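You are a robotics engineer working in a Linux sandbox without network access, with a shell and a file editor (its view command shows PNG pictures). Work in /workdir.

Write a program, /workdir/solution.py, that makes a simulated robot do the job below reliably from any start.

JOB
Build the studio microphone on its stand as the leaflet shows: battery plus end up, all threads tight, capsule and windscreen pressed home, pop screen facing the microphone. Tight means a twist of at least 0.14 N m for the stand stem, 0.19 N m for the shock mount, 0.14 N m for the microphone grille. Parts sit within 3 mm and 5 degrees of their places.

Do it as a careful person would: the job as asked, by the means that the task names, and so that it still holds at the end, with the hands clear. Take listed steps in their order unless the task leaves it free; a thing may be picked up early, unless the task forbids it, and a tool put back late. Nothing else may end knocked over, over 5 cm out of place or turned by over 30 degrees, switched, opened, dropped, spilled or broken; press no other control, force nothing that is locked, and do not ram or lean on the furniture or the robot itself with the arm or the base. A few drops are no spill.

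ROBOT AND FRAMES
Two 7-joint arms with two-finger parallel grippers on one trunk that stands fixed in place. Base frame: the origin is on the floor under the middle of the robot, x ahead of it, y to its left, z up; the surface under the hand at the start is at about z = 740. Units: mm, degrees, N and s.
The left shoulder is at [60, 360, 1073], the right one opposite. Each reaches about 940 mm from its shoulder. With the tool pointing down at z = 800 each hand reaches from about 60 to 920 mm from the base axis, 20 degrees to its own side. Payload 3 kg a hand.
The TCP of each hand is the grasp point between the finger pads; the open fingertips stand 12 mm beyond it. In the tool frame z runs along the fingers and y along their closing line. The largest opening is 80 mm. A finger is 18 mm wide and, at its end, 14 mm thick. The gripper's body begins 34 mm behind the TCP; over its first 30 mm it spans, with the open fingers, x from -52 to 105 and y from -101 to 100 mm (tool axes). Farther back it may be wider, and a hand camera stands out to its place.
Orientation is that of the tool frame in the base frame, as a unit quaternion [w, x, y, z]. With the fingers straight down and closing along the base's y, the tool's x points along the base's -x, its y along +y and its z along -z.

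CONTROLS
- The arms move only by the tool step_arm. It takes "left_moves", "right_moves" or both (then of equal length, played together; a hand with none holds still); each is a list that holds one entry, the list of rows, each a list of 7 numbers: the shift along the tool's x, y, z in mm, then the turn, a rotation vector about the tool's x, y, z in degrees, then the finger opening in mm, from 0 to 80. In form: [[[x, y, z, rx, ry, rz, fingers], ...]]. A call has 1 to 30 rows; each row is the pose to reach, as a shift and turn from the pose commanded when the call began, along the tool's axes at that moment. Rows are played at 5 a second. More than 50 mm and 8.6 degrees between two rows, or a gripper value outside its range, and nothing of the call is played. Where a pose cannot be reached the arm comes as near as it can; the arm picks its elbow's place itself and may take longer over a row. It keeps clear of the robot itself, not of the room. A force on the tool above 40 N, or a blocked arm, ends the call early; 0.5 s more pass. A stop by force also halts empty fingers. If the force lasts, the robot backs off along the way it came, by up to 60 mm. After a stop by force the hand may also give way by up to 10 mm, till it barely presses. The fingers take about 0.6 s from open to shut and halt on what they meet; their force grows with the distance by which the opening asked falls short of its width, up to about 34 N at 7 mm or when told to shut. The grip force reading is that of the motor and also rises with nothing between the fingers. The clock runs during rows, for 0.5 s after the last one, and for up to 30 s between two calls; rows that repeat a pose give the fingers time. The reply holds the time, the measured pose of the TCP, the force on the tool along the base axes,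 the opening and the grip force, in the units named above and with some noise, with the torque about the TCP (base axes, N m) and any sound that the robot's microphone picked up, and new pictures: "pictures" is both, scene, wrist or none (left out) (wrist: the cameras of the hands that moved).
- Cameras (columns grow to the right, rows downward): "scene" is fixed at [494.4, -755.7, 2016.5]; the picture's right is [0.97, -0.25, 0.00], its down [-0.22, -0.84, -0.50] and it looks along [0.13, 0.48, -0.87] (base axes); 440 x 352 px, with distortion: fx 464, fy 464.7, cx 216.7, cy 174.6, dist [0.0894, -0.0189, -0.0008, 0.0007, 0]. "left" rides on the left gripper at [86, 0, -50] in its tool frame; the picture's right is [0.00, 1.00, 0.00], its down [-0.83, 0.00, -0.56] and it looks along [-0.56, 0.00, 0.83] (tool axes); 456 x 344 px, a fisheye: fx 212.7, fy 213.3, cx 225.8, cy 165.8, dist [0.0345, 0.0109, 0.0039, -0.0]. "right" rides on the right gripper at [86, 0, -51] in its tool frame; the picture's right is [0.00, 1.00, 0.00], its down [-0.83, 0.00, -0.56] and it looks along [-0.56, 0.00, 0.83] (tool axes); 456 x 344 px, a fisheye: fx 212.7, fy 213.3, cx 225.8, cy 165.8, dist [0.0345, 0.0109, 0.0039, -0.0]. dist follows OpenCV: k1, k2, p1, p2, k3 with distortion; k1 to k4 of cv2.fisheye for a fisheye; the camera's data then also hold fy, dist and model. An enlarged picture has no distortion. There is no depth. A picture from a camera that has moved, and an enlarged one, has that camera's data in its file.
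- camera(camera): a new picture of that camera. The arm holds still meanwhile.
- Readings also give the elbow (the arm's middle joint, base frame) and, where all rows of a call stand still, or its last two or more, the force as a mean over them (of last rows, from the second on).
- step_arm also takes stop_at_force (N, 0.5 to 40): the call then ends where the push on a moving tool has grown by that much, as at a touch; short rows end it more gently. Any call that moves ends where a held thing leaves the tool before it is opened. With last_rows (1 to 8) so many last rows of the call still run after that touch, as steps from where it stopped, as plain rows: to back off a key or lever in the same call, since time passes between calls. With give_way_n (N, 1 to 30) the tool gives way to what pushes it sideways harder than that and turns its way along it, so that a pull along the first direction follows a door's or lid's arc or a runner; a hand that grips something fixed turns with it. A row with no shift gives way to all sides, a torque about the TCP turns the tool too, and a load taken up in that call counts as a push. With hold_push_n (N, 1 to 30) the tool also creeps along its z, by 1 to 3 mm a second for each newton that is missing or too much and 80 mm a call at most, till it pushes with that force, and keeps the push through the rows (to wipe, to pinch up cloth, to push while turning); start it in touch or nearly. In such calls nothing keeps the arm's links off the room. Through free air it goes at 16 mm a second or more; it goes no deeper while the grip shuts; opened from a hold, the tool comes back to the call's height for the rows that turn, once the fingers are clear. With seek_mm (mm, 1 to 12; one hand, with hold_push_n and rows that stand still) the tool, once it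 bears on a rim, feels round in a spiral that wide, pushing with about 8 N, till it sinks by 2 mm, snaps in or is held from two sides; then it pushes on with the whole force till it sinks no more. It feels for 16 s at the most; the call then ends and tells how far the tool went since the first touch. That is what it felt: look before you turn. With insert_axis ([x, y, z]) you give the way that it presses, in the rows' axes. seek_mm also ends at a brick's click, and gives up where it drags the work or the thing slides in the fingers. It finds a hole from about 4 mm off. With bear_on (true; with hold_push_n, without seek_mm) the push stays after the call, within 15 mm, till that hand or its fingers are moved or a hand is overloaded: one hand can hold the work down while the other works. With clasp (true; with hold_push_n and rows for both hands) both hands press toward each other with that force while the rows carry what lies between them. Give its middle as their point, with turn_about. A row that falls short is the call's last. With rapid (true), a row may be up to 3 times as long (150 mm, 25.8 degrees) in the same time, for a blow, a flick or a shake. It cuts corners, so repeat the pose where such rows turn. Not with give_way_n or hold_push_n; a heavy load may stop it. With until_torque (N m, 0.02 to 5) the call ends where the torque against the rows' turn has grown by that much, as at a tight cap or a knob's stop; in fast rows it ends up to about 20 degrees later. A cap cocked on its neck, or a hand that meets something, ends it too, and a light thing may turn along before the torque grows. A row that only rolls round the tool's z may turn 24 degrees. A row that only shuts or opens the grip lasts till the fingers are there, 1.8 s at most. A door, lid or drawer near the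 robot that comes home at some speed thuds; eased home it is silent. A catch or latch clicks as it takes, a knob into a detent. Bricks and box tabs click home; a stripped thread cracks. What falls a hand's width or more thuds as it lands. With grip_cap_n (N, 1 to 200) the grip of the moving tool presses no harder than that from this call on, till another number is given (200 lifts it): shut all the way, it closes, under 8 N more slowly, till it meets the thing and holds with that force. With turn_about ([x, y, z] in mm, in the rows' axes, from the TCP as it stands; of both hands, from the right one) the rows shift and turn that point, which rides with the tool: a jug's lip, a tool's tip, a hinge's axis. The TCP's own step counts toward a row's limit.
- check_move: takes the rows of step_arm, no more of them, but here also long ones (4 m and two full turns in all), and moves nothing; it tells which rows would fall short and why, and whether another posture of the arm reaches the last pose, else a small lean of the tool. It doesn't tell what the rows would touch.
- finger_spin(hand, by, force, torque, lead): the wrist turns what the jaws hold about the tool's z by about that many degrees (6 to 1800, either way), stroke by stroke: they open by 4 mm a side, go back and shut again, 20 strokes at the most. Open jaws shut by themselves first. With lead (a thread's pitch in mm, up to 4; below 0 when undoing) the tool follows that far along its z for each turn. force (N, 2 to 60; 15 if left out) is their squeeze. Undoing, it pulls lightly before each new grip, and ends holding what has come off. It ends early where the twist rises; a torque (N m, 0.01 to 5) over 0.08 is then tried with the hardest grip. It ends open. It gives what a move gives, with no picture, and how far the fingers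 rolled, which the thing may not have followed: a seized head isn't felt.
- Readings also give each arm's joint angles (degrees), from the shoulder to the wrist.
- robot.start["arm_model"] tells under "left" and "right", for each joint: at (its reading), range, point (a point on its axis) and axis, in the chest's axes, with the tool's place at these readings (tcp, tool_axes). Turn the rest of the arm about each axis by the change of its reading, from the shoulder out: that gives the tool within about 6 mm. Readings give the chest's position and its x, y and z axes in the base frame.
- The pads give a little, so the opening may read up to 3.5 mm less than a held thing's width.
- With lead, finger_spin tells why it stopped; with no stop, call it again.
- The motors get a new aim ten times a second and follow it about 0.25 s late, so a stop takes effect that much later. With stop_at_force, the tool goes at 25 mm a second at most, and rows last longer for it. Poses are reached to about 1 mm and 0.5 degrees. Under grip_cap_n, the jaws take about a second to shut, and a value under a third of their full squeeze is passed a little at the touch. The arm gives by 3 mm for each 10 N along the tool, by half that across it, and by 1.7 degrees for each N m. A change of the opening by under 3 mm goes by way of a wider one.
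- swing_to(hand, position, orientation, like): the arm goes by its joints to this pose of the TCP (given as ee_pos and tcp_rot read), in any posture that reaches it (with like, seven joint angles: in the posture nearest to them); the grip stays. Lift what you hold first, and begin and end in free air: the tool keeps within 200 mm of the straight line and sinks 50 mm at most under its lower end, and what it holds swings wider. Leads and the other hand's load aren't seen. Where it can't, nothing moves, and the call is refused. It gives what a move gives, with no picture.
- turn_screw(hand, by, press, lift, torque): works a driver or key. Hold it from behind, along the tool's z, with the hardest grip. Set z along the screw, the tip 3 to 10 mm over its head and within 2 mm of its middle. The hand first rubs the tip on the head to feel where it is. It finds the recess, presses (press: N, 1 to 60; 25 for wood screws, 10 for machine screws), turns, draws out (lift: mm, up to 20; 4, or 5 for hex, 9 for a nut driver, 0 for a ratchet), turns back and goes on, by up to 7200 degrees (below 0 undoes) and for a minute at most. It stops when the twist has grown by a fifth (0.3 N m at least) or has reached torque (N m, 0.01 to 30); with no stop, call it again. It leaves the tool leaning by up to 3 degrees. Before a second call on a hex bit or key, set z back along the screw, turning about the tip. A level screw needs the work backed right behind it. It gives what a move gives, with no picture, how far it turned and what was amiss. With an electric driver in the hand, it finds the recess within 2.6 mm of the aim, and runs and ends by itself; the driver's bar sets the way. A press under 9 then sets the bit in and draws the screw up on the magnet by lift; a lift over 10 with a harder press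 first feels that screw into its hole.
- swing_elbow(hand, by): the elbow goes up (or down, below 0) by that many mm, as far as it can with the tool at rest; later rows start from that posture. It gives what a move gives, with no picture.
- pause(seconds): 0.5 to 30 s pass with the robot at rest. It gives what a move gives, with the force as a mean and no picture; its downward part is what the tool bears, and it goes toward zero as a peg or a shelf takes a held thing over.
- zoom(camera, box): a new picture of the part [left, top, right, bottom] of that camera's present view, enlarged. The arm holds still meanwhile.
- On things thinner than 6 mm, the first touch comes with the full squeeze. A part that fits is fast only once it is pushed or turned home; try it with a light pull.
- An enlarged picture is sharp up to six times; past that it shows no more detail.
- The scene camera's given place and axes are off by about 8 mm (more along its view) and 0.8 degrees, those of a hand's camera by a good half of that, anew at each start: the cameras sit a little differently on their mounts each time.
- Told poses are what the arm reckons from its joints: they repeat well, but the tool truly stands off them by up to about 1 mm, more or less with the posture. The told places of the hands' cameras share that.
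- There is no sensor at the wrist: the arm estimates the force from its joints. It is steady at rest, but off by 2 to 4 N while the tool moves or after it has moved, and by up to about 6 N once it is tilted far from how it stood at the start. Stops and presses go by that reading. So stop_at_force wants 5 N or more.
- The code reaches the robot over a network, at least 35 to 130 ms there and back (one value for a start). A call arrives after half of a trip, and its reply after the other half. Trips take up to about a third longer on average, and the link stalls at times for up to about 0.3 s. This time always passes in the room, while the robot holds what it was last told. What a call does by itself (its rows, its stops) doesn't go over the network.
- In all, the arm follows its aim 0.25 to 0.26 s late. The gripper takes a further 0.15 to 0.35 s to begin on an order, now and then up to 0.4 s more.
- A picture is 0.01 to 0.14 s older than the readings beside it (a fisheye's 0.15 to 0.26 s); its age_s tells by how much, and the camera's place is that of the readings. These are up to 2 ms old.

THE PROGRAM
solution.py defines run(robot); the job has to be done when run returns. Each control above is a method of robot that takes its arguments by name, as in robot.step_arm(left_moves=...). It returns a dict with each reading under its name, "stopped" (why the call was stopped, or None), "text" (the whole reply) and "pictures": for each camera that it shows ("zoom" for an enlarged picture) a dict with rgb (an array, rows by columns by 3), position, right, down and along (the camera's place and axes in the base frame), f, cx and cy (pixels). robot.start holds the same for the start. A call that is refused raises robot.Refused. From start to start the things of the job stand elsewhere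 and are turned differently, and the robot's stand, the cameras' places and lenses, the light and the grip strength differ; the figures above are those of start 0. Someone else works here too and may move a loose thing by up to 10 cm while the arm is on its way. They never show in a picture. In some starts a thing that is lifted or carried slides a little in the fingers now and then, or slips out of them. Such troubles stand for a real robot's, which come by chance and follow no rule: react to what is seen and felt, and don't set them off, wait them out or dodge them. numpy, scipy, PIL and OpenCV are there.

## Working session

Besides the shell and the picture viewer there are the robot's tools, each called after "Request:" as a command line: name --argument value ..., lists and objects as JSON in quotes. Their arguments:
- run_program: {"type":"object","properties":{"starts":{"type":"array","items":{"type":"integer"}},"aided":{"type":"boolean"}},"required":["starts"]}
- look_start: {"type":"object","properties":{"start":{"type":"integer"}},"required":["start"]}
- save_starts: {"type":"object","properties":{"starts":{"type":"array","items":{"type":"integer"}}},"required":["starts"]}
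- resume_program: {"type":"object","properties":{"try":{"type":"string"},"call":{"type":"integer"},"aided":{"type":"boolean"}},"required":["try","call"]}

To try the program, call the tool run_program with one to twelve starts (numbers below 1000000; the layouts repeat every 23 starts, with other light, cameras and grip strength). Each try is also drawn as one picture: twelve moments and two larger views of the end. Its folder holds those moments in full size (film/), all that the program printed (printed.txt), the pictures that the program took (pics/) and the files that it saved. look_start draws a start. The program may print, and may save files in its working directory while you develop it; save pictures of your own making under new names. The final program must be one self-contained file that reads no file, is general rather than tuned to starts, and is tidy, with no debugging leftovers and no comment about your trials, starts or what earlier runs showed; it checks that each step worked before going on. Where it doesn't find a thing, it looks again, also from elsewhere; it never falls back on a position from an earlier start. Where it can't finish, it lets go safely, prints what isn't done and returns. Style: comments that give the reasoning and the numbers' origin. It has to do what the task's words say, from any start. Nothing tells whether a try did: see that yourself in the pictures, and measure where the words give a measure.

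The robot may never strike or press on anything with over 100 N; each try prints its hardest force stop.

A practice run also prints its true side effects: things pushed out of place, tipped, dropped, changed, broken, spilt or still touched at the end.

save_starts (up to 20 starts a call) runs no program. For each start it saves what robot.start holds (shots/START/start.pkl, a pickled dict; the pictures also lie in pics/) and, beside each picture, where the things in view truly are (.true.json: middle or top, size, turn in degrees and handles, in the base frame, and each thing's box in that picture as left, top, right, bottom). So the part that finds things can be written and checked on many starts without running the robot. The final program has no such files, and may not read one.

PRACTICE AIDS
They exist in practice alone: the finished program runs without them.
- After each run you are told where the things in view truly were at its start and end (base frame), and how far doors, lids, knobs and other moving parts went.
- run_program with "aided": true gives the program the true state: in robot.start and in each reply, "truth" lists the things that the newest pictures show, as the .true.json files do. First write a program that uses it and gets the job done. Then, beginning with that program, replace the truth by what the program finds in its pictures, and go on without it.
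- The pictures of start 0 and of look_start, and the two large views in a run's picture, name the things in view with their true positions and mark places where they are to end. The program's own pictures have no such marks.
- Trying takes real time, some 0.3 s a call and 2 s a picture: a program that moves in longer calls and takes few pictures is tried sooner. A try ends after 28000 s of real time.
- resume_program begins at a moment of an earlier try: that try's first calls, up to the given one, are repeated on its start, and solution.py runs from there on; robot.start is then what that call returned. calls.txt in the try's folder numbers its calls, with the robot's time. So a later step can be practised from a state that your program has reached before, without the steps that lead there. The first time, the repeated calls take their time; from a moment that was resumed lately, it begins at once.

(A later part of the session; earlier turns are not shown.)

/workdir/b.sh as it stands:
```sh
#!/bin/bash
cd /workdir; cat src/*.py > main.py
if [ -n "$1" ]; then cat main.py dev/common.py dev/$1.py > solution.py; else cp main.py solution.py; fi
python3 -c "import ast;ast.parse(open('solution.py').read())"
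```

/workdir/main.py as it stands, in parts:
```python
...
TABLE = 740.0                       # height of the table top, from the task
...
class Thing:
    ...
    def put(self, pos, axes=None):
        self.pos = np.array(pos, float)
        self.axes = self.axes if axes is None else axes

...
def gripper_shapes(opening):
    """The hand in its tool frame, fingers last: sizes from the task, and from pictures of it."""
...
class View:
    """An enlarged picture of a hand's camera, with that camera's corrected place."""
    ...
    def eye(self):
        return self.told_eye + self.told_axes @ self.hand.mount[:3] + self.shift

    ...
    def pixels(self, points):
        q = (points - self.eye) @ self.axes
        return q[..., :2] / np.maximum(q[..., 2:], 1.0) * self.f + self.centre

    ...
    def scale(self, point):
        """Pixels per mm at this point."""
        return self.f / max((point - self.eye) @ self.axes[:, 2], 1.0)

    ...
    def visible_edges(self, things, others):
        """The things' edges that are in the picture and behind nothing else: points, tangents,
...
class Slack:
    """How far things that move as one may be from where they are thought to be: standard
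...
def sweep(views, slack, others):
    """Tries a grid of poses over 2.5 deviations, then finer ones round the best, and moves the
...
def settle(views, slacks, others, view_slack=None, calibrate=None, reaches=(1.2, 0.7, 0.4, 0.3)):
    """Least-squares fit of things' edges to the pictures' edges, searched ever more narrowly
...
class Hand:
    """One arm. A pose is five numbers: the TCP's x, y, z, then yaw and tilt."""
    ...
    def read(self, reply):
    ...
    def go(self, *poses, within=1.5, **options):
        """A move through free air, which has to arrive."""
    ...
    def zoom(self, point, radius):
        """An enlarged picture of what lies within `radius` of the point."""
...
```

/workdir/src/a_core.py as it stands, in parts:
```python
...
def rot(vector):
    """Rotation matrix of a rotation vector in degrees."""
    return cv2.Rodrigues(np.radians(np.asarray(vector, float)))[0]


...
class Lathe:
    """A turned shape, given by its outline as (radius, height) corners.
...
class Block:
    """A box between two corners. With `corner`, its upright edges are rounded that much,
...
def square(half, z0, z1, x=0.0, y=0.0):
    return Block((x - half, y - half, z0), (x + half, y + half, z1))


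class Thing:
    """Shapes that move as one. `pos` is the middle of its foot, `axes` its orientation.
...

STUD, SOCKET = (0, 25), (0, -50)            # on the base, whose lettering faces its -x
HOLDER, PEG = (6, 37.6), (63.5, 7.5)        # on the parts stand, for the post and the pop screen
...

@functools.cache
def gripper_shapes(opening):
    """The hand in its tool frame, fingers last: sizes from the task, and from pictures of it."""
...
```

View /workdir/tmp/m.png

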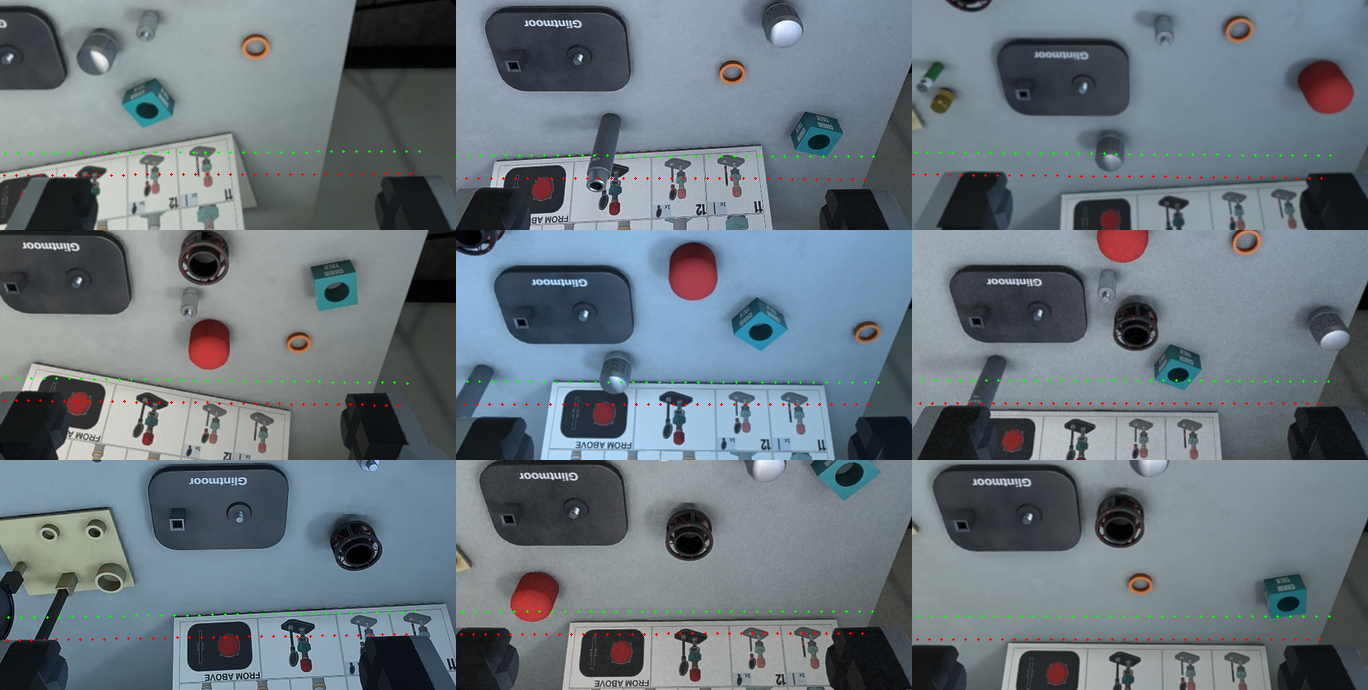

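```bash
cd /workdir; cp -r src old/src_v2; python3 - <<'E'
import re
p='src/a_core.py'; s=open(p).read()
a=s.index('STUD, SOCKET ='); b=s.index('@functools.cache\ndef gripper_shapes')
new='''STUD, SOCKET = (-25, 0), (50, 0)            # on the base, for the stem and the post
HOLDER, PEG = (6, 37.6, 9), (63.5, 7.5, 31)     # on the parts stand: feet of post and pop screen

# Where the pads may take a part: its width there, the stretch of its axis with that width, TCP
# heights to try, the closing line's angle from the part's y, and how far the TCP stays back.
Grip = namedtuple("Grip", "width band heights phase back", defaults=(0, 0))
# Pitch; TCP height over the part's foot while turning; squeeze for running on and for tightening.
Thread = namedtuple("Thread", "pitch height squeeze")


class Part(Thing):
    """A part and its place: on `mate`, over the mate's point `at`.

    Heights of its foot over the mate's: `mouth` where it first meets the stand, `stop` where it
    comes to rest when pushed on, `seat` where it ends. It may be let go up to `slide` above its
    stop where the fingers can't follow it further. `squeeze` is the grip that it takes.
    """

    def __init__(self, name, shapes, tint, mate, mouth, seat, grips, period=0, at=(0, 0),
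                 stop=None, slide=0, squeeze=34, thread=None):
        super().__init__(name, shapes, period, tint)
        self.mate, self.at, self.mouth, self.seat, self.stop = mate, at, mouth, seat, stop or seat
        self.grips, self.slide, self.squeeze, self.thread = grips, slide, squeeze, thread

    def place(self, height):
        """Its pos and axes on the mate, at this height."""
        return self.mate.pos + self.mate.axes @ [*self.at, height], self.mate.axes

    @property
    def level(self):
        """How high its foot is over the mate's."""
        return self.pos[2] - self.mate.pos[2]


def make_kit():
    """The base, the parts stand, the leaflet, and the parts in the leaflet's order."""
    base = Thing("base", period=360, tint=(-0.8, 0, 0), shapes=[
        Block((-84.6, -59.7, 0), (84.6, 59.7, 14.8), corner=32),
        Lathe([(0, 16), (16, 16), (14, 20), (4.9, 20), (4.9, 30), (4, 31.8), (0, 31.8)],
              at=(*STUD, 0), smooth=(4,)),
        square(8.4, 16, 40, *SOCKET), square(6.5, 40, 40, *SOCKET)])
    stand = Thing("parts stand", period=360, tint=(-0.1, 0.3, 0.04), shapes=[
        Block((-79.5, -67, 0.5), (79.5, 67, 8.3), corner=1),
        Lathe([(15.5, 9), (19, 9), (19, 29.5), (15.5, 29.5)], at=(-56, 38, 0)),
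        Lathe([(7.7, 9), (11.2, 9), (11.2, 23), (7.7, 23)], at=(-57, -44, 0)),
        Lathe([(7.7, 9), (11.2, 9), (11.2, 17), (7.7, 17)], at=(3.5, -43, 0)),
        square(8.6, 9, 33, *HOLDER[:2]), square(5, 9, 49, *PEG[:2])])
    # An A3 sheet that leans back.
    leaflet = Thing("leaflet", [Block((0, -210, 0), (0, 210, 297))], period=360, tint=(0.1, 0, 0))
    stem = Part(
        "stem", [Lathe([(0, 0), (11, 0), (11, 14), (11, 38.6), (9.8, 39.7), (4.9, 39.7),
                        (4.9, 48.5), (4, 49), (4, 50.6), (0, 50.6)], smooth=(3, 6, 7))],
        tint=(-0.3, 0, 0), mate=base, at=STUD, mouth=31.8, stop=25, seat=20,
        grips=[Grip(22, (0, 38), (30,))], thread=Thread(1.5, 30, (28, 39)))
    mount = Part(
        "shock mount",
        [Lathe([(0, 0), (12, 0), (12, 12), (19, 12), (19, 49.8), (16.7, 49.8), (15.4, 48.4),
                (15.4, 17), (0, 17)], smooth=(2, 3, 7)),
         Lathe([(24.9, 16), (28.9, 16), (28.9, 20.4), (24.9, 20.4)]),
         Lathe([(24.9, 42), (28.9, 42), (28.9, 46.5), (24.9, 46.5)])],
        tint=(-1.4, 0, -0.03), mate=stem, mouth=50.6, stop=44.7, seat=39.7,
        grips=[Grip(57.8, (39, 49), (44,))], thread=Thread(1.5, 46, (11, 15)))
    body = Part(
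        "body", [Lathe([(0, 0), (14.9, 0.5), (14.9, 96.9), (11.9, 96.9), (11.9, 114), (11.2, 115),
                        (8.5, 115), (7.5, 113.8), (7.5, 55), (0, 55)], smooth=(8,))],
        tint=(-0.7, 0, 0), mate=mount, mouth=49.8, seat=17.6,
        grips=[Grip(29.8, (0, 96), (88, 70))])
    cube = Part(
        "name cube", [square(25, 0, 30), Lathe([(15.6, 30)])], period=90,
        tint=(-0.5, -0.6, 0.27), mate=body, mouth=115, seat=32.2, slide=26,
        grips=[Grip(50, (0, 30), (30, 22, 15))])
    # The cap with the nub, the plus end, is the top; the wrapper's white band starts at 36.
    battery = Part(
        "battery", [Lathe([(0, 0), (7.1, 0.5), (7.1, 36.2), (7.1, 48.9), (2.4, 48.9), (2.4, 50.3),
                           (0, 50.3)], smooth=(4,))],
        tint=(-0.6, 0, 0.17), mate=body, mouth=115, seat=55.7, slide=32,
        grips=[Grip(14.2, (0, 49), (49, 44))])
    ring = Part(
        "ring", [Lathe([(12.4, 0), (16.95, 0.4), (16.95, 8.5), (16.4, 9), (13.4, 9), (12.4, 8)],
                       smooth=(2,))],
        tint=(-0.4, 0.75, -0.04), mate=body, mouth=115, seat=97.4, squeeze=12,
        grips=[Grip(33.9, (0, 9), (13.5, 16))])
    capsule = Part(
        "capsule", [Lathe([(0, 0), (7.1, 0), (7.1, 8), (11.6, 8), (11.6, 28), (10, 32), (0, 32)],
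                          smooth=(2, 4))],
        tint=(-0.55, 0.65, 0.17), mate=body, mouth=115, seat=107.1,
        grips=[Grip(23.2, (8, 28), (24,))])
    grille = Part(
        "grille", [Lathe([(0, 0), (16.6, 0), (16.6, 10), (21.05, 14.5), (21.05, 42), (17.9, 48.3),
                          (10, 49.6), (0, 50)], smooth=(2, 6))],
        tint=(-0.5, 0, 0), mate=body, mouth=139.1, stop=110.7, seat=107.3,
        grips=[Grip(42.1, (15, 42), (40, 34))], thread=Thread(1.0, 42, (15, 21)))
    windscreen = Part(
        "windscreen", [Lathe([(0, 0), (28.4, 0.5), (28.4, 37.3), (26.6, 45), (20, 50.5),
                              (10, 53.5), (0, 54)], smooth=(3, 4, 5))],
        tint=(-0.7, 1.0, -0.48), mate=grille, mouth=50, seat=13.7, squeeze=15,
        grips=[Grip(56.8, (0, 38), (38, 32))])
    post = Part(
        "post", [square(4.95, 0, 139.5)], period=90,
        tint=(-0.9, 0.08, 0), mate=base, at=SOCKET, mouth=40, seat=16,
        grips=[Grip(9.9, (40, 139), (120, 95))])
    # The disc's normal is the screen's x. It is taken by the rim, or by the sleeve if it lies flat.
    screen = Part(
        "pop screen",
        [square(8.35, 0, 26.5),
         Lathe([(0, -1), (34.8, -1), (34.8, -3.8), (39.7, -3.8), (39.7, 3.8), (34.8, 3.8),
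                (34.8, 1), (0, 1)], at=(0, 0, 65.5), axes=rot([0, 90, 0]), smooth=(1, 6))],
        period=180, tint=(-1.0, 0, 0), mate=post, mouth=139.5, seat=122,
        grips=[Grip(7.6, None, (65.5,), phase=90, back=35), Grip(7.6, None, (101,), phase=90),
               Grip(16.7, (0, 26), (9,))])
    return base, stand, leaflet, [stem, mount, body, cube, battery, ring, capsule, grille,
                                  windscreen, post, screen]


'''
open(p,'w').write(s[:a]+new+s[b:])
E
cat > dev/common.py <<'E'

# ---- dev helpers
import pickle, time
TRUE={'stand stem':'stem','shock mount':'shock mount','microphone body':'body','name cube':'name cube','green battery':'battery','orange channel ring':'ring','microphone capsule':'capsule','microphone grille':'grille','red windscreen':'windscreen','square post':'post','pop screen':'pop screen','microphone stand base':'base','microphone parts stand':'parts stand'}
np.set_printoptions(precision=2,suppress=True,linewidth=200)
def LOG(*a):
    with open('log.txt','a') as o: print(*a,file=o)
class Count:
    truth={}
    def __init__(s,robot,n=0): s._r=robot; s.n=n; s.start=robot.start; s.Refused=robot.Refused; s.take(robot.start)
    def take(s,r):
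        for t in r.get('truth') or []: Count.truth[TRUE.get(t['name'],t['name'])]=t
    def __getattr__(s,k):
        f=getattr(s._r,k)
        def g(**kw):
            s.n+=1; r=f(**kw); s.take(r)
            side='right' if 'right_moves' in kw or 'right' in (kw.get('hand'),kw.get('camera')) else 'left'
            ex=[l[:170] for l in r['text'].split('\n') if not l.startswith(('clock','left_','right_','chest','stops so far')) and 'joints allow' not in l]
            if k=='zoom': LOG(s.n,k,side[0])
            elif side+'_ee_pos' in r: LOG(s.n,k[:5],side[0],r['clock'],r[side+'_ee_pos'],'F',r[side+'_force'],'T',r[side+'_torque'][2],'w',r[side+'_width'],[round(j) for j in r[side+'_joint angles']],*ex)
            else: LOG(s.n,k,*ex)
            return r
        return g
E
cat > dev/leafshots.py <<'E'
def run(robot):
    robot=Count(robot)
    L,R=Hand(robot,'left'),Hand(robot,'right'); L.other,R.other=R,L
    out=[]
    def z(h,p,r):
        v=h.zoom(np.array(p,float),r); out.append((h.side,dict(rgb=v.rgb,f=v.f,cx=v.centre[0],cy=v.centre[1],position=v.told_eye,right=v.told_axes[:,0],down=v.told_axes[:,1],along=v.told_axes[:,2]),[(g.pos,g.axes) for g in v.grippers]))
    for h in (L,R): h.go(np.array([400,540*h.outward,1080,0,0.]))
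    for h in (L,R):
        for y in (540,360,180,0):
            y*=h.outward; h.go(np.array([560,y,1100,0,0.])); z(h,(700,y,740),250)
            if abs(y)<400: z(h,(1000,y,830),350)
        h.go(np.array([400,540*h.outward,1080,0,0.]))
    pickle.dump(dict(views=out,truth=Count.truth),open('leaf.pkl','wb'))
E
./b.sh leafshots
```

```text
(no output)
```

Request:
run_program --starts '[46,51,57,49,56]' --aided true

```text
start 46: the program ran to its end; ended at 31 s after 27 calls; force stops 0; side effects: none; picture: runs/028_start46/film.png
truly, at the start (base frame, mm): microphone body middle [726.0, -404.0, 797.0], turned 158.0 degrees; name cube middle [825.0, 64.0, 755.0], turned 27.0 degrees; green battery middle [581.0, -192.0, 765.0], turned -91.0 degrees; orange channel ring middle [739.0, 210.0, 744.0], turned -90.0 degrees; square post middle [874.0, -335.0, 819.0], turned -86.0 degrees; pop screen middle [848.0, -394.0, 824.0], turned -86.0 degrees; stand stem middle [697.0, 80.0, 765.0], turned 105.0 degrees; shock mount middle [603.0, -82.0, 765.0], turned -4.0 degrees; microphone capsule middle [673.0, -252.0, 756.0], turned -100.0 degrees; microphone grille middle [732.0, 15.0, 765.0], turned -170.0 degrees; red windscreen middle [624.0, 158.0, 767.0], turned 42.0 degrees; clear tube middle [780.0, -625.0, 815.0], turned -90.0 degrees; brass collar middle [680.0, -665.0, 749.0], turned -90.0 degrees; microphone parts stand middle [836.0, -331.0, 764.0], turned -86.0 degrees; microphone stand base middle [740.0, -125.0, 760.0], turned -90.0 degrees
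truly, at the end (base frame, mm): microphone body middle [726.0, -404.0, 797.0], turned 158.0 degrees; name cube middle [825.0, 64.0, 755.0], turned 27.0 degrees; green battery middle [581.0, -192.0, 765.0], turned -91.0 degrees; orange channel ring middle [739.0, 210.0, 744.0], turned -90.0 degrees; square post middle [874.0, -335.0, 819.0], turned -86.0 degrees; pop screen middle [848.0, -394.0, 824.0], turned -86.0 degrees; stand stem middle [697.0, 80.0, 765.0], turned 105.0 degrees; shock mount middle [603.0, -82.0, 765.0], turned -4.0 degrees; microphone capsule middle [673.0, -252.0, 756.0], turned -100.0 degrees; microphone grille middle [732.0, 15.0, 765.0], turned -170.0 degrees; red windscreen middle [624.0, 158.0, 767.0], turned 42.0 degrees

start 51: the program ran to its end; ended at 33 s after 28 calls; force stops 0; side effects: none; picture: runs/028_start51/film.png
truly, at the start (base frame, mm): microphone body middle [810.0, -303.0, 806.0], turned -73.0 degrees; name cube middle [747.0, 324.0, 755.0], turned -76.0 degrees; green battery middle [591.0, -198.0, 765.0], turned 44.0 degrees; orange channel ring middle [856.0, 293.0, 744.0], turned 72.0 degrees; square post middle [849.0, -337.0, 819.0], turned -90.0 degrees; pop screen middle [819.0, -395.0, 824.0], turned -90.0 degrees; stand stem middle [773.0, 139.0, 765.0], turned 132.0 degrees; shock mount middle [699.0, 160.0, 765.0], turned -169.0 degrees; microphone capsule middle [670.0, -386.0, 756.0], turned 170.0 degrees; microphone grille middle [602.0, 337.0, 765.0], turned 2.0 degrees; red windscreen middle [845.0, 164.0, 767.0], turned -100.0 degrees; microphone stand base middle [740.0, -25.0, 760.0], turned -90.0 degrees; brass collar middle [680.0, -565.0, 749.0], turned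 -90.0 degrees; clear tube middle [780.0, -525.0, 815.0], turned -90.0 degrees
truly, at the end (base frame, mm): microphone body middle [810.0, -303.0, 806.0], turned -73.0 degrees; name cube middle [747.0, 324.0, 755.0], turned -76.0 degrees; green battery middle [591.0, -198.0, 765.0], turned 44.0 degrees; orange channel ring middle [856.0, 293.0, 744.0], turned 72.0 degrees; square post middle [849.0, -337.0, 819.0], turned -90.0 degrees; pop screen middle [819.0, -395.0, 824.0], turned -90.0 degrees; stand stem middle [773.0, 139.0, 765.0], turned 132.0 degrees; shock mount middle [699.0, 160.0, 765.0], turned -169.0 degrees; microphone capsule middle [670.0, -386.0, 756.0], turned 170.0 degrees; microphone grille middle [602.0, 337.0, 765.0], turned 2.0 degrees; red windscreen middle [845.0, 164.0, 767.0], turned -100.0 degrees; brass collar middle [680.0, -565.0, 749.0], turned -90.0 degrees

start 57: the program ran to its end; ended at 33 s after 28 calls; force stops 0; side effects: none; picture: runs/028_start57/film.png
truly, at the start (base frame, mm): microphone body middle [919.0, -127.0, 797.0], turned 50.0 degrees; name cube middle [815.0, 278.0, 755.0], turned -38.0 degrees; green battery middle [606.0, 65.0, 765.0], turned -147.0 degrees; orange channel ring middle [838.0, 432.0, 744.0], turned 177.0 degrees; square post middle [753.0, -275.0, 819.0], turned -91.0 degrees; pop screen middle [722.0, -332.0, 824.0], turned -91.0 degrees; stand stem middle [620.0, 212.0, 765.0], turned -107.0 degrees; shock mount middle [659.0, -47.0, 765.0], turned 28.0 degrees; microphone capsule middle [711.0, -119.0, 756.0], turned 61.0 degrees; microphone grille middle [897.0, 80.0, 765.0], turned 108.0 degrees; red windscreen middle [725.0, 189.0, 767.0], turned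 -75.0 degrees; microphone parts stand middle [715.0, -268.0, 764.0], turned -91.0 degrees; microphone stand base middle [790.0, 25.0, 760.0], turned -90.0 degrees; microphone leaflet middle [1040.0, 183.0, 873.0], turned -91.0 degrees
truly, at the end (base frame, mm): microphone body middle [919.0, -127.0, 797.0], turned 50.0 degrees; name cube middle [815.0, 278.0, 755.0], turned -38.0 degrees; green battery middle [606.0, 65.0, 765.0], turned -147.0 degrees; orange channel ring middle [838.0, 432.0, 744.0], turned 177.0 degrees; square post middle [753.0, -275.0, 819.0], turned -91.0 degrees; pop screen middle [722.0, -332.0, 824.0], turned -91.0 degrees; stand stem middle [620.0, 212.0, 765.0], turned -107.0 degrees; shock mount middle [659.0, -47.0, 765.0], turned 28.0 degrees; microphone capsule middle [711.0, -119.0, 756.0], turned 61.0 degrees; microphone grille middle [897.0, 80.0, 765.0], turned 108.0 degrees; red windscreen middle [725.0, 189.0, 767.0], turned -75.0 degrees

start 49: the program ran to its end; ended at 33 s after 28 calls; force stops 0; side effects: none; picture: runs/028_start49/film.png
truly, at the start (base frame, mm): microphone body middle [641.0, -184.0, 797.0], turned -54.0 degrees; name cube middle [677.0, 485.0, 755.0], turned -125.0 degrees; green battery middle [773.0, -95.0, 765.0], turned 138.0 degrees; orange channel ring middle [713.0, 297.0, 744.0], turned 57.0 degrees; square post middle [863.0, -236.0, 819.0], turned -84.0 degrees; pop screen middle [839.0, -297.0, 824.0], turned -84.0 degrees; stand stem middle [705.0, 203.0, 765.0], turned 135.0 degrees; shock mount middle [639.0, -8.0, 765.0], turned -41.0 degrees; microphone capsule middle [821.0, -96.0, 756.0], turned -172.0 degrees; microphone grille middle [911.0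, 130.0, 765.0], turned -137.0 degrees; red windscreen middle [789.0, 417.0, 767.0], turned -143.0 degrees; microphone stand base middle [790.0, 75.0, 760.0], turned -90.0 degrees; microphone parts stand middle [825.0, -234.0, 764.0], turned -84.0 degrees; clear tube middle [830.0, -425.0, 815.0], turned -90.0 degrees
truly, at the end (base frame, mm): microphone body middle [641.0, -184.0, 797.0], turned -54.0 degrees; name cube middle [677.0, 485.0, 755.0], turned -125.0 degrees; green battery middle [773.0, -95.0, 765.0], turned 138.0 degrees; orange channel ring middle [713.0, 297.0, 744.0], turned 57.0 degrees; square post middle [863.0, -236.0, 819.0], turned -84.0 degrees; pop screen middle [839.0, -297.0, 824.0], turned -84.0 degrees; stand stem middle [705.0, 203.0, 765.0], turned 135.0 degrees; shock mount middle [639.0, -8.0, 765.0], turned -41.0 degrees; microphone capsule middle [821.0, -96.0, 756.0], turned -172.0 degrees; microphone grille middle [911.0, 130.0, 765.0], turned -137.0 degrees; red windscreen middle [789.0, 417.0, 767.0], turned -143.0 degrees

start 56: the program ran to its end; ended at 33 s after 28 calls; force stops 0; side effects: none; picture: runs/028_start56/film.png
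truly, at the start (base frame, mm): microphone body middle [652.0, -377.0, 797.0], turned -166.0 degrees; name cube middle [830.0, 220.0, 755.0], turned -21.0 degrees; green battery middle [868.0, -217.0, 765.0], turned -4.0 degrees; orange channel ring middle [591.0, 241.0, 744.0], turned -85.0 degrees; square post middle [740.0, -196.0, 819.0], turned -90.0 degrees; pop screen middle [710.0, -254.0, 824.0], turned -90.0 degrees; stand stem middle [768.0, 362.0, 765.0], turned -116.0 degrees; shock mount middle [672.0, 369.0, 765.0], turned -133.0 degrees; microphone capsule middle [605.0, -27.0, 756.0], turned -114.0 degrees; microphone grille middle [652.0, 271.0, 765.0], turned -18.0 degrees; red windscreen middle [609.0, 72.0, 767.0], turned -106.0 degrees; clear tube middle [780.0, -425.0, 815.0], turned -90.0 degrees; microphone parts stand middle [703.0, -190.0, 764.0], turned -90.0 degrees; brass collar middle [680.0, -465.0, 749.0], turned -90.0 degrees; striped drum middle [785.0, -515.0, 799.0], turned -90.0 degrees; top bush middle [680.0, -565.0, 748.0], turned -90.0 degrees
truly, at the end (base frame, mm): microphone body middle [652.0, -377.0, 797.0], turned -166.0 degrees; name cube middle [830.0, 220.0, 755.0], turned -21.0 degrees; green battery middle [868.0, -217.0, 765.0], turned -4.0 degrees; orange channel ring middle [591.0, 241.0, 744.0], turned -85.0 degrees; square post middle [740.0, -196.0, 819.0], turned -90.0 degrees; pop screen middle [710.0, -254.0, 824.0], turned -90.0 degrees; stand stem middle [768.0, 362.0, 765.0], turned -116.0 degrees; shock mount middle [672.0, 369.0, 765.0], turned -133.0 degrees; microphone capsule middle [605.0, -27.0, 756.0], turned -114.0 degrees; microphone grille middle [652.0, 271.0, 765.0], turned -18.0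 degrees; red windscreen middle [609.0, 72.0, 767.0], turned -106.0 degrees; top bush middle [680.0, -565.0, 748.0], turned -90.0 degrees; brass collar middle [680.0, -465.0, 749.0], turned -90.0 degrees
```

```bash
cd /workdir; cat > dev/off.py <<'E'
"""offline helpers"""
import pickle,glob,json,time,sys
exec(open('/workdir/main.py').read())
np.set_printoptions(precision=2,suppress=True,linewidth=200)
TRUE={'stand stem':'stem','shock mount':'shock mount','microphone body':'body','name cube':'name cube','green battery':'battery','orange channel ring':'ring','microphone capsule':'capsule','microphone grille':'grille','red windscreen':'windscreen','square post':'post','pop screen':'pop screen','microphone stand base':'base','microphone parts stand':'parts stand'}
class FH:
    def __init__(s,side,mount): s.side,s.mount=side,mount
def load_views(d):
    H={k:FH(k,d.get('mount',{}).get(k,np.zeros(6))) for k in ('left','right')}; vs=[]
    for side,pic,gs in d['views']:
        v=View(pic,H[side],[])
        for p,a in gs:
            g=Thing('gripper',gripper_shapes(80)); g.put(p,a); v.grippers.append(g)
        vs.append(v)
    return vs,H
def crop(v,things,others,P,r,size=400):
    c=v.pixels(P); h=r*v.scale(P); k=size/(2*h); M=np.array([[k,0,size/2-k*c[0]],[0,k,size/2-k*c[1]]])
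    im=cv2.warpAffine(np.ascontiguousarray((255*(v.rgb[...,::-1]/255.)**.7).astype(np.uint8)),M,(size,size),flags=cv2.INTER_CUBIC)
    for t,col in zip(things,[(0,255,0),(0,0,255),(255,128,0),(0,255,255),(255,0,255)]*4):
        p=v.visible_edges([t],others)[0]
        for u in v.pixels(p): cv2.circle(im,tuple(int(x) for x in np.round((M@[*u,1])*8)),7,col,-1,cv2.LINE_AA,3)
    return np.ascontiguousarray(im[::-1,::-1])
E
cat > tmp/leaf.py <<'E'
exec(open('/workdir/dev/off.py').read())
ims=[]
for f in ['runs/028_start46/leaf.pkl','runs/028_start57/leaf.pkl']:
    vs,H=load_views(pickle.load(open(f,'rb')))
    ims.append(np.hstack([cv2.resize(vs[i].rgb[::-1,::-1,::-1],(380,380)) for i in (2,4,6,11)]))
cv2.imwrite('tmp/m.jpg',np.vstack(ims))
E
python3 tmp/leaf.py
```

```text
(no output)
```

View /workdir/tmp/m.jpg

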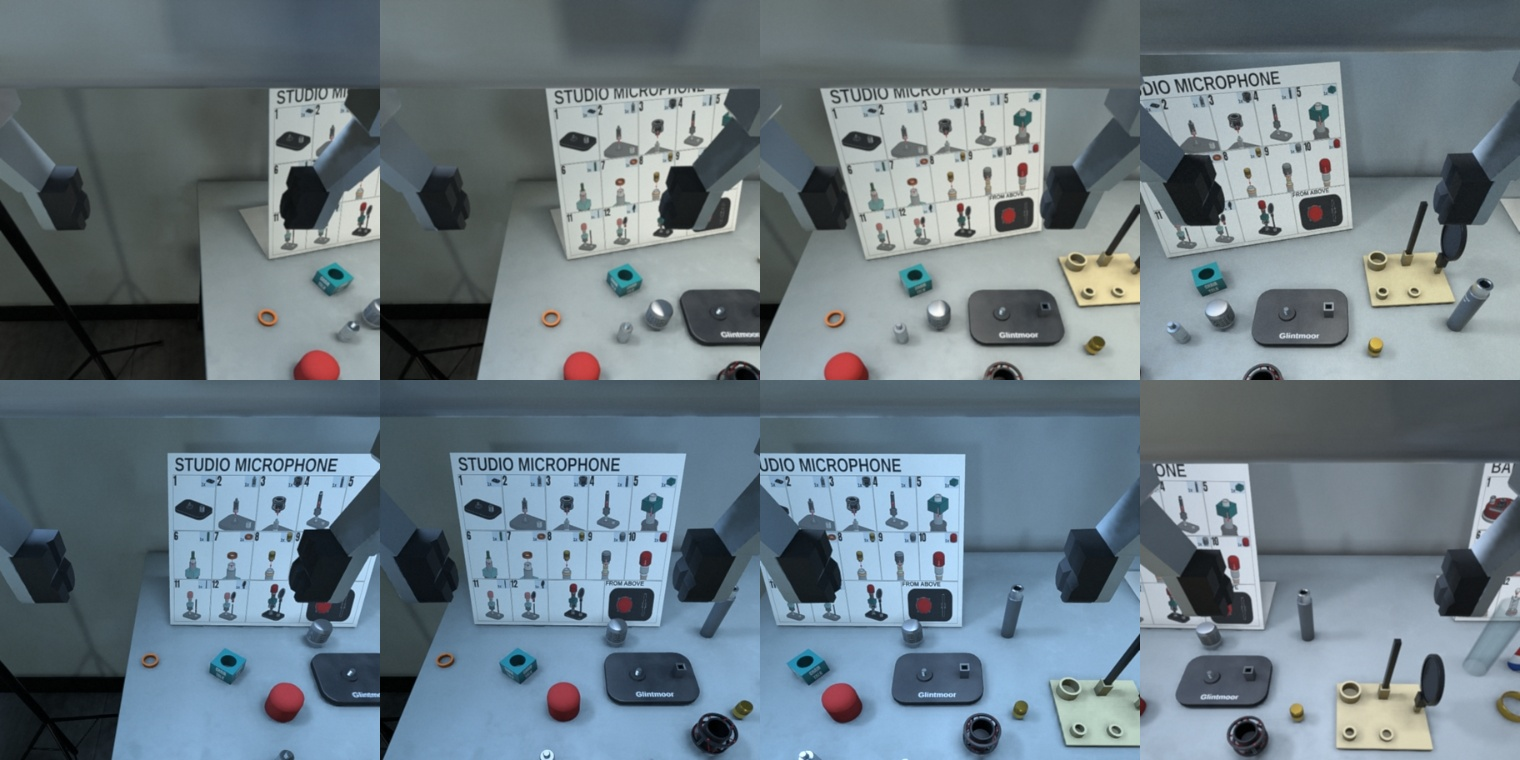

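```bash
cd /workdir; ./b.sh; cat > tmp/leaf.py <<'E'
exec(open('/workdir/dev/off.py').read())
ims=[]
for f in sorted(glob.glob('runs/028_start*/leaf.pkl')):
    d=pickle.load(open(f,'rb')); vs,H=load_views(d); vs=[vs[i] for i in (2,4,6,9,11,13)]
    by=d['truth']['base']['centre'][1]
    for hh in (float(sys.argv[1]),):
      t0=time.time()
      leaf=Thing('leaflet',[Block((0,-210,0),(0,210,hh))]); res=[]
      for y in by+np.array([-150,0,150,300]):
        leaf.put([970,y,TABLE],rot([0,float(sys.argv[2]),0]))
        for k in (1,.25):
            sweep(vs,Slack([leaf],(40*k,40*k,0),(0,0,6*k)),[])
        sl=Slack([leaf],(3,3,0),(0,float(sys.argv[3]),1))
        for v in vs: v.shift=np.zeros(3)
        sup,=settle(vs,[sl],[],[4]*len(vs),reaches=(8,5,3,2))
        res.append((sup,leaf.pos,leaf.axes,round(leaf.yaw,1),round(leaf.lean,1)))
        for v in vs: v.shift=np.zeros(3)
      print(f,hh,'%.1fs'%(time.time()-t0),[(round(r[0],2),r[1].round()[:2],*map(float,r[3:])) for r in res])
    r=max(res,key=lambda r:r[0]); leaf.put(r[1],r[2])
    v=min(vs,key=lambda v:abs(v.eye[1]-leaf.pos[1])); ims.append(crop(v,[leaf],[],leaf.middle,290,300))
cv2.imwrite('tmp/m.jpg',np.hstack(ims))
E
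python3 tmp/leaf.py 280 18 5
```

```text
runs/028_start46/leaf.pkl 280.0 4.0s [(np.float64(0.48), array([ 995., -192.]), 12.7, 14.9), (np.float64(0.67), array([956., -28.]), 14.8, 22.0), (np.float64(0.64), array([953., -15.]), 14.3, 20.1), (np.float64(0.37), array([937.,  99.]), 9.3, 18.8)]
runs/028_start49/leaf.pkl 280.0 3.1s [(np.float64(0.27), array([1007.,   21.]), -10.7, 16.2), (np.float64(0.53), array([1043.,  164.]), 5.5, 18.2), (np.float64(0.8), array([1035.,  255.]), 6.3, 24.0), (np.float64(0.45), array([1015.,  386.]), 5.9, 19.4)]
runs/028_start51/leaf.pkl 280.0 4.0s [(np.float64(0.44), array([915., -88.]), -13.5, 13.8), (np.float64(0.67), array([960.,  85.]), -16.1, 20.6), (np.float64(0.65), array([960.,  91.]), -14.8, 16.7), (np.float64(0.47), array([991., 211.]), -13.7, 13.3)]
runs/028_start56/leaf.pkl 280.0 3.3s [(np.float64(0.45), array([1011.,   10.]), 14.2, 18.8), (np.float64(0.65), array([969., 177.]), 16.1, 23.4), (np.float64(0.68), array([969., 178.]), 16.3, 23.7), (np.float64(0.56), array([925., 345.]), 14.3, 17.9)]
runs/028_start57/leaf.pkl 280.0 3.5s [(np.float64(0.32), array([927., -54.]), -12.0, 16.9), (np.float64(0.59), array([951.,  98.]), -0.8, 22.4), (np.float64(0.75), array([949., 185.]), -0.9, 27.4), (np.float64(0.53), array([946., 313.]), -0.8, 16.6)]
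```

View /workdir/tmp/m.jpg

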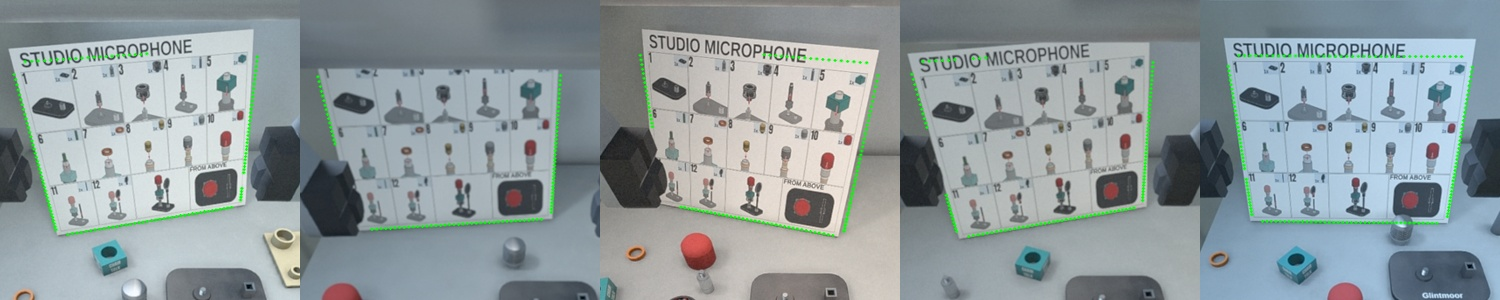

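```bash
cd /workdir; python3 tmp/leaf.py 303 30 3;  python3 tmp/leaf.py 303 30 0
```

```text
runs/028_start46/leaf.pkl 303.0 3.6s [(np.float64(0.66), array([ 997., -191.]), 13.5, 29.7), (np.float64(0.89), array([957., -27.]), 13.8, 30.3), (np.float64(0.85), array([954., -27.]), 13.0, 27.7), (np.float64(0.48), array([917., 135.]), 14.0, 30.8)]
runs/028_start49/leaf.pkl 303.0 3.2s [(np.float64(0.34), array([1045.,   12.]), 3.1, 31.0), (np.float64(0.54), array([1043.,  169.]), 5.4, 29.2), (np.float64(0.73), array([1027.,  254.]), 5.4, 29.2), (np.float64(0.43), array([1017.,  372.]), 7.2, 32.2)]
runs/028_start51/leaf.pkl 303.0 3.6s [(np.float64(0.48), array([915., -84.]), -13.7, 25.7), (np.float64(0.54), array([936.,  -3.]), -15.2, 29.9), (np.float64(0.71), array([957.,  97.]), -14.7, 28.2), (np.float64(0.5), array([989., 215.]), -13.6, 26.6)]
runs/028_start56/leaf.pkl 303.0 3.2s [(np.float64(0.48), array([1010.,   13.]), 14.2, 30.7), (np.float64(0.88), array([968., 175.]), 14.4, 30.1), (np.float64(0.88), array([968., 175.]), 14.4, 30.1), (np.float64(0.65), array([927., 343.]), 14.2, 29.6)]
runs/028_start57/leaf.pkl 303.0 3.3s [(np.float64(0.37), array([946., -60.]), -1.9, 29.6), (np.float64(0.63), array([941., 103.]), -0.9, 29.9), (np.float64(0.95), array([940., 185.]), -0.8, 31.3), (np.float64(0.73), array([945., 273.]), -0.7, 29.6)]
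runs/028_start46/leaf.pkl 303.0 4.4s [(np.float64(0.59), array([ 997., -191.]), 13.6, 30.0), (np.float64(0.91), array([957., -27.]), 13.8, 30.0), (np.float64(0.74), array([950., -28.]), 13.6, 30.0), (np.float64(0.48), array([917., 135.]), 13.8, 30.0)]
runs/028_start49/leaf.pkl 303.0 3.6s [(np.float64(0.35), array([1045.,   12.]), 3.4, 30.0), (np.float64(0.53), array([1043.,  168.]), 5.5, 30.0), (np.float64(0.66), array([1026.,  254.]), 5.5, 30.0), (np.float64(0.42), array([1016.,  373.]), 7.3, 30.0)]
runs/028_start51/leaf.pkl 303.0 4.3s [(np.float64(0.49), array([915., -82.]), -14.3, 30.0), (np.float64(0.54), array([936.,  -3.]), -15.2, 30.0), (np.float64(0.7), array([957.,  98.]), -15.3, 30.0), (np.float64(0.36), array([988., 215.]), -12.9, 30.0)]
runs/028_start56/leaf.pkl 303.0 3.6s [(np.float64(0.52), array([1011.,   13.]), 14.2, 30.0), (np.float64(0.9), array([969., 175.]), 14.4, 30.0), (np.float64(0.9), array([969., 175.]), 14.4, 30.0), (np.float64(0.65), array([927., 343.]), 14.3, 30.0)]
runs/028_start57/leaf.pkl 303.0 3.7s [(np.float64(0.37), array([946., -60.]), -2.0, 30.0), (np.float64(0.63), array([941., 103.]), -0.9, 30.0), (np.float64(0.86), array([942., 185.]), -0.9, 30.0), (np.float64(0.74), array([945., 274.]), -0.7, 30.0)]
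```

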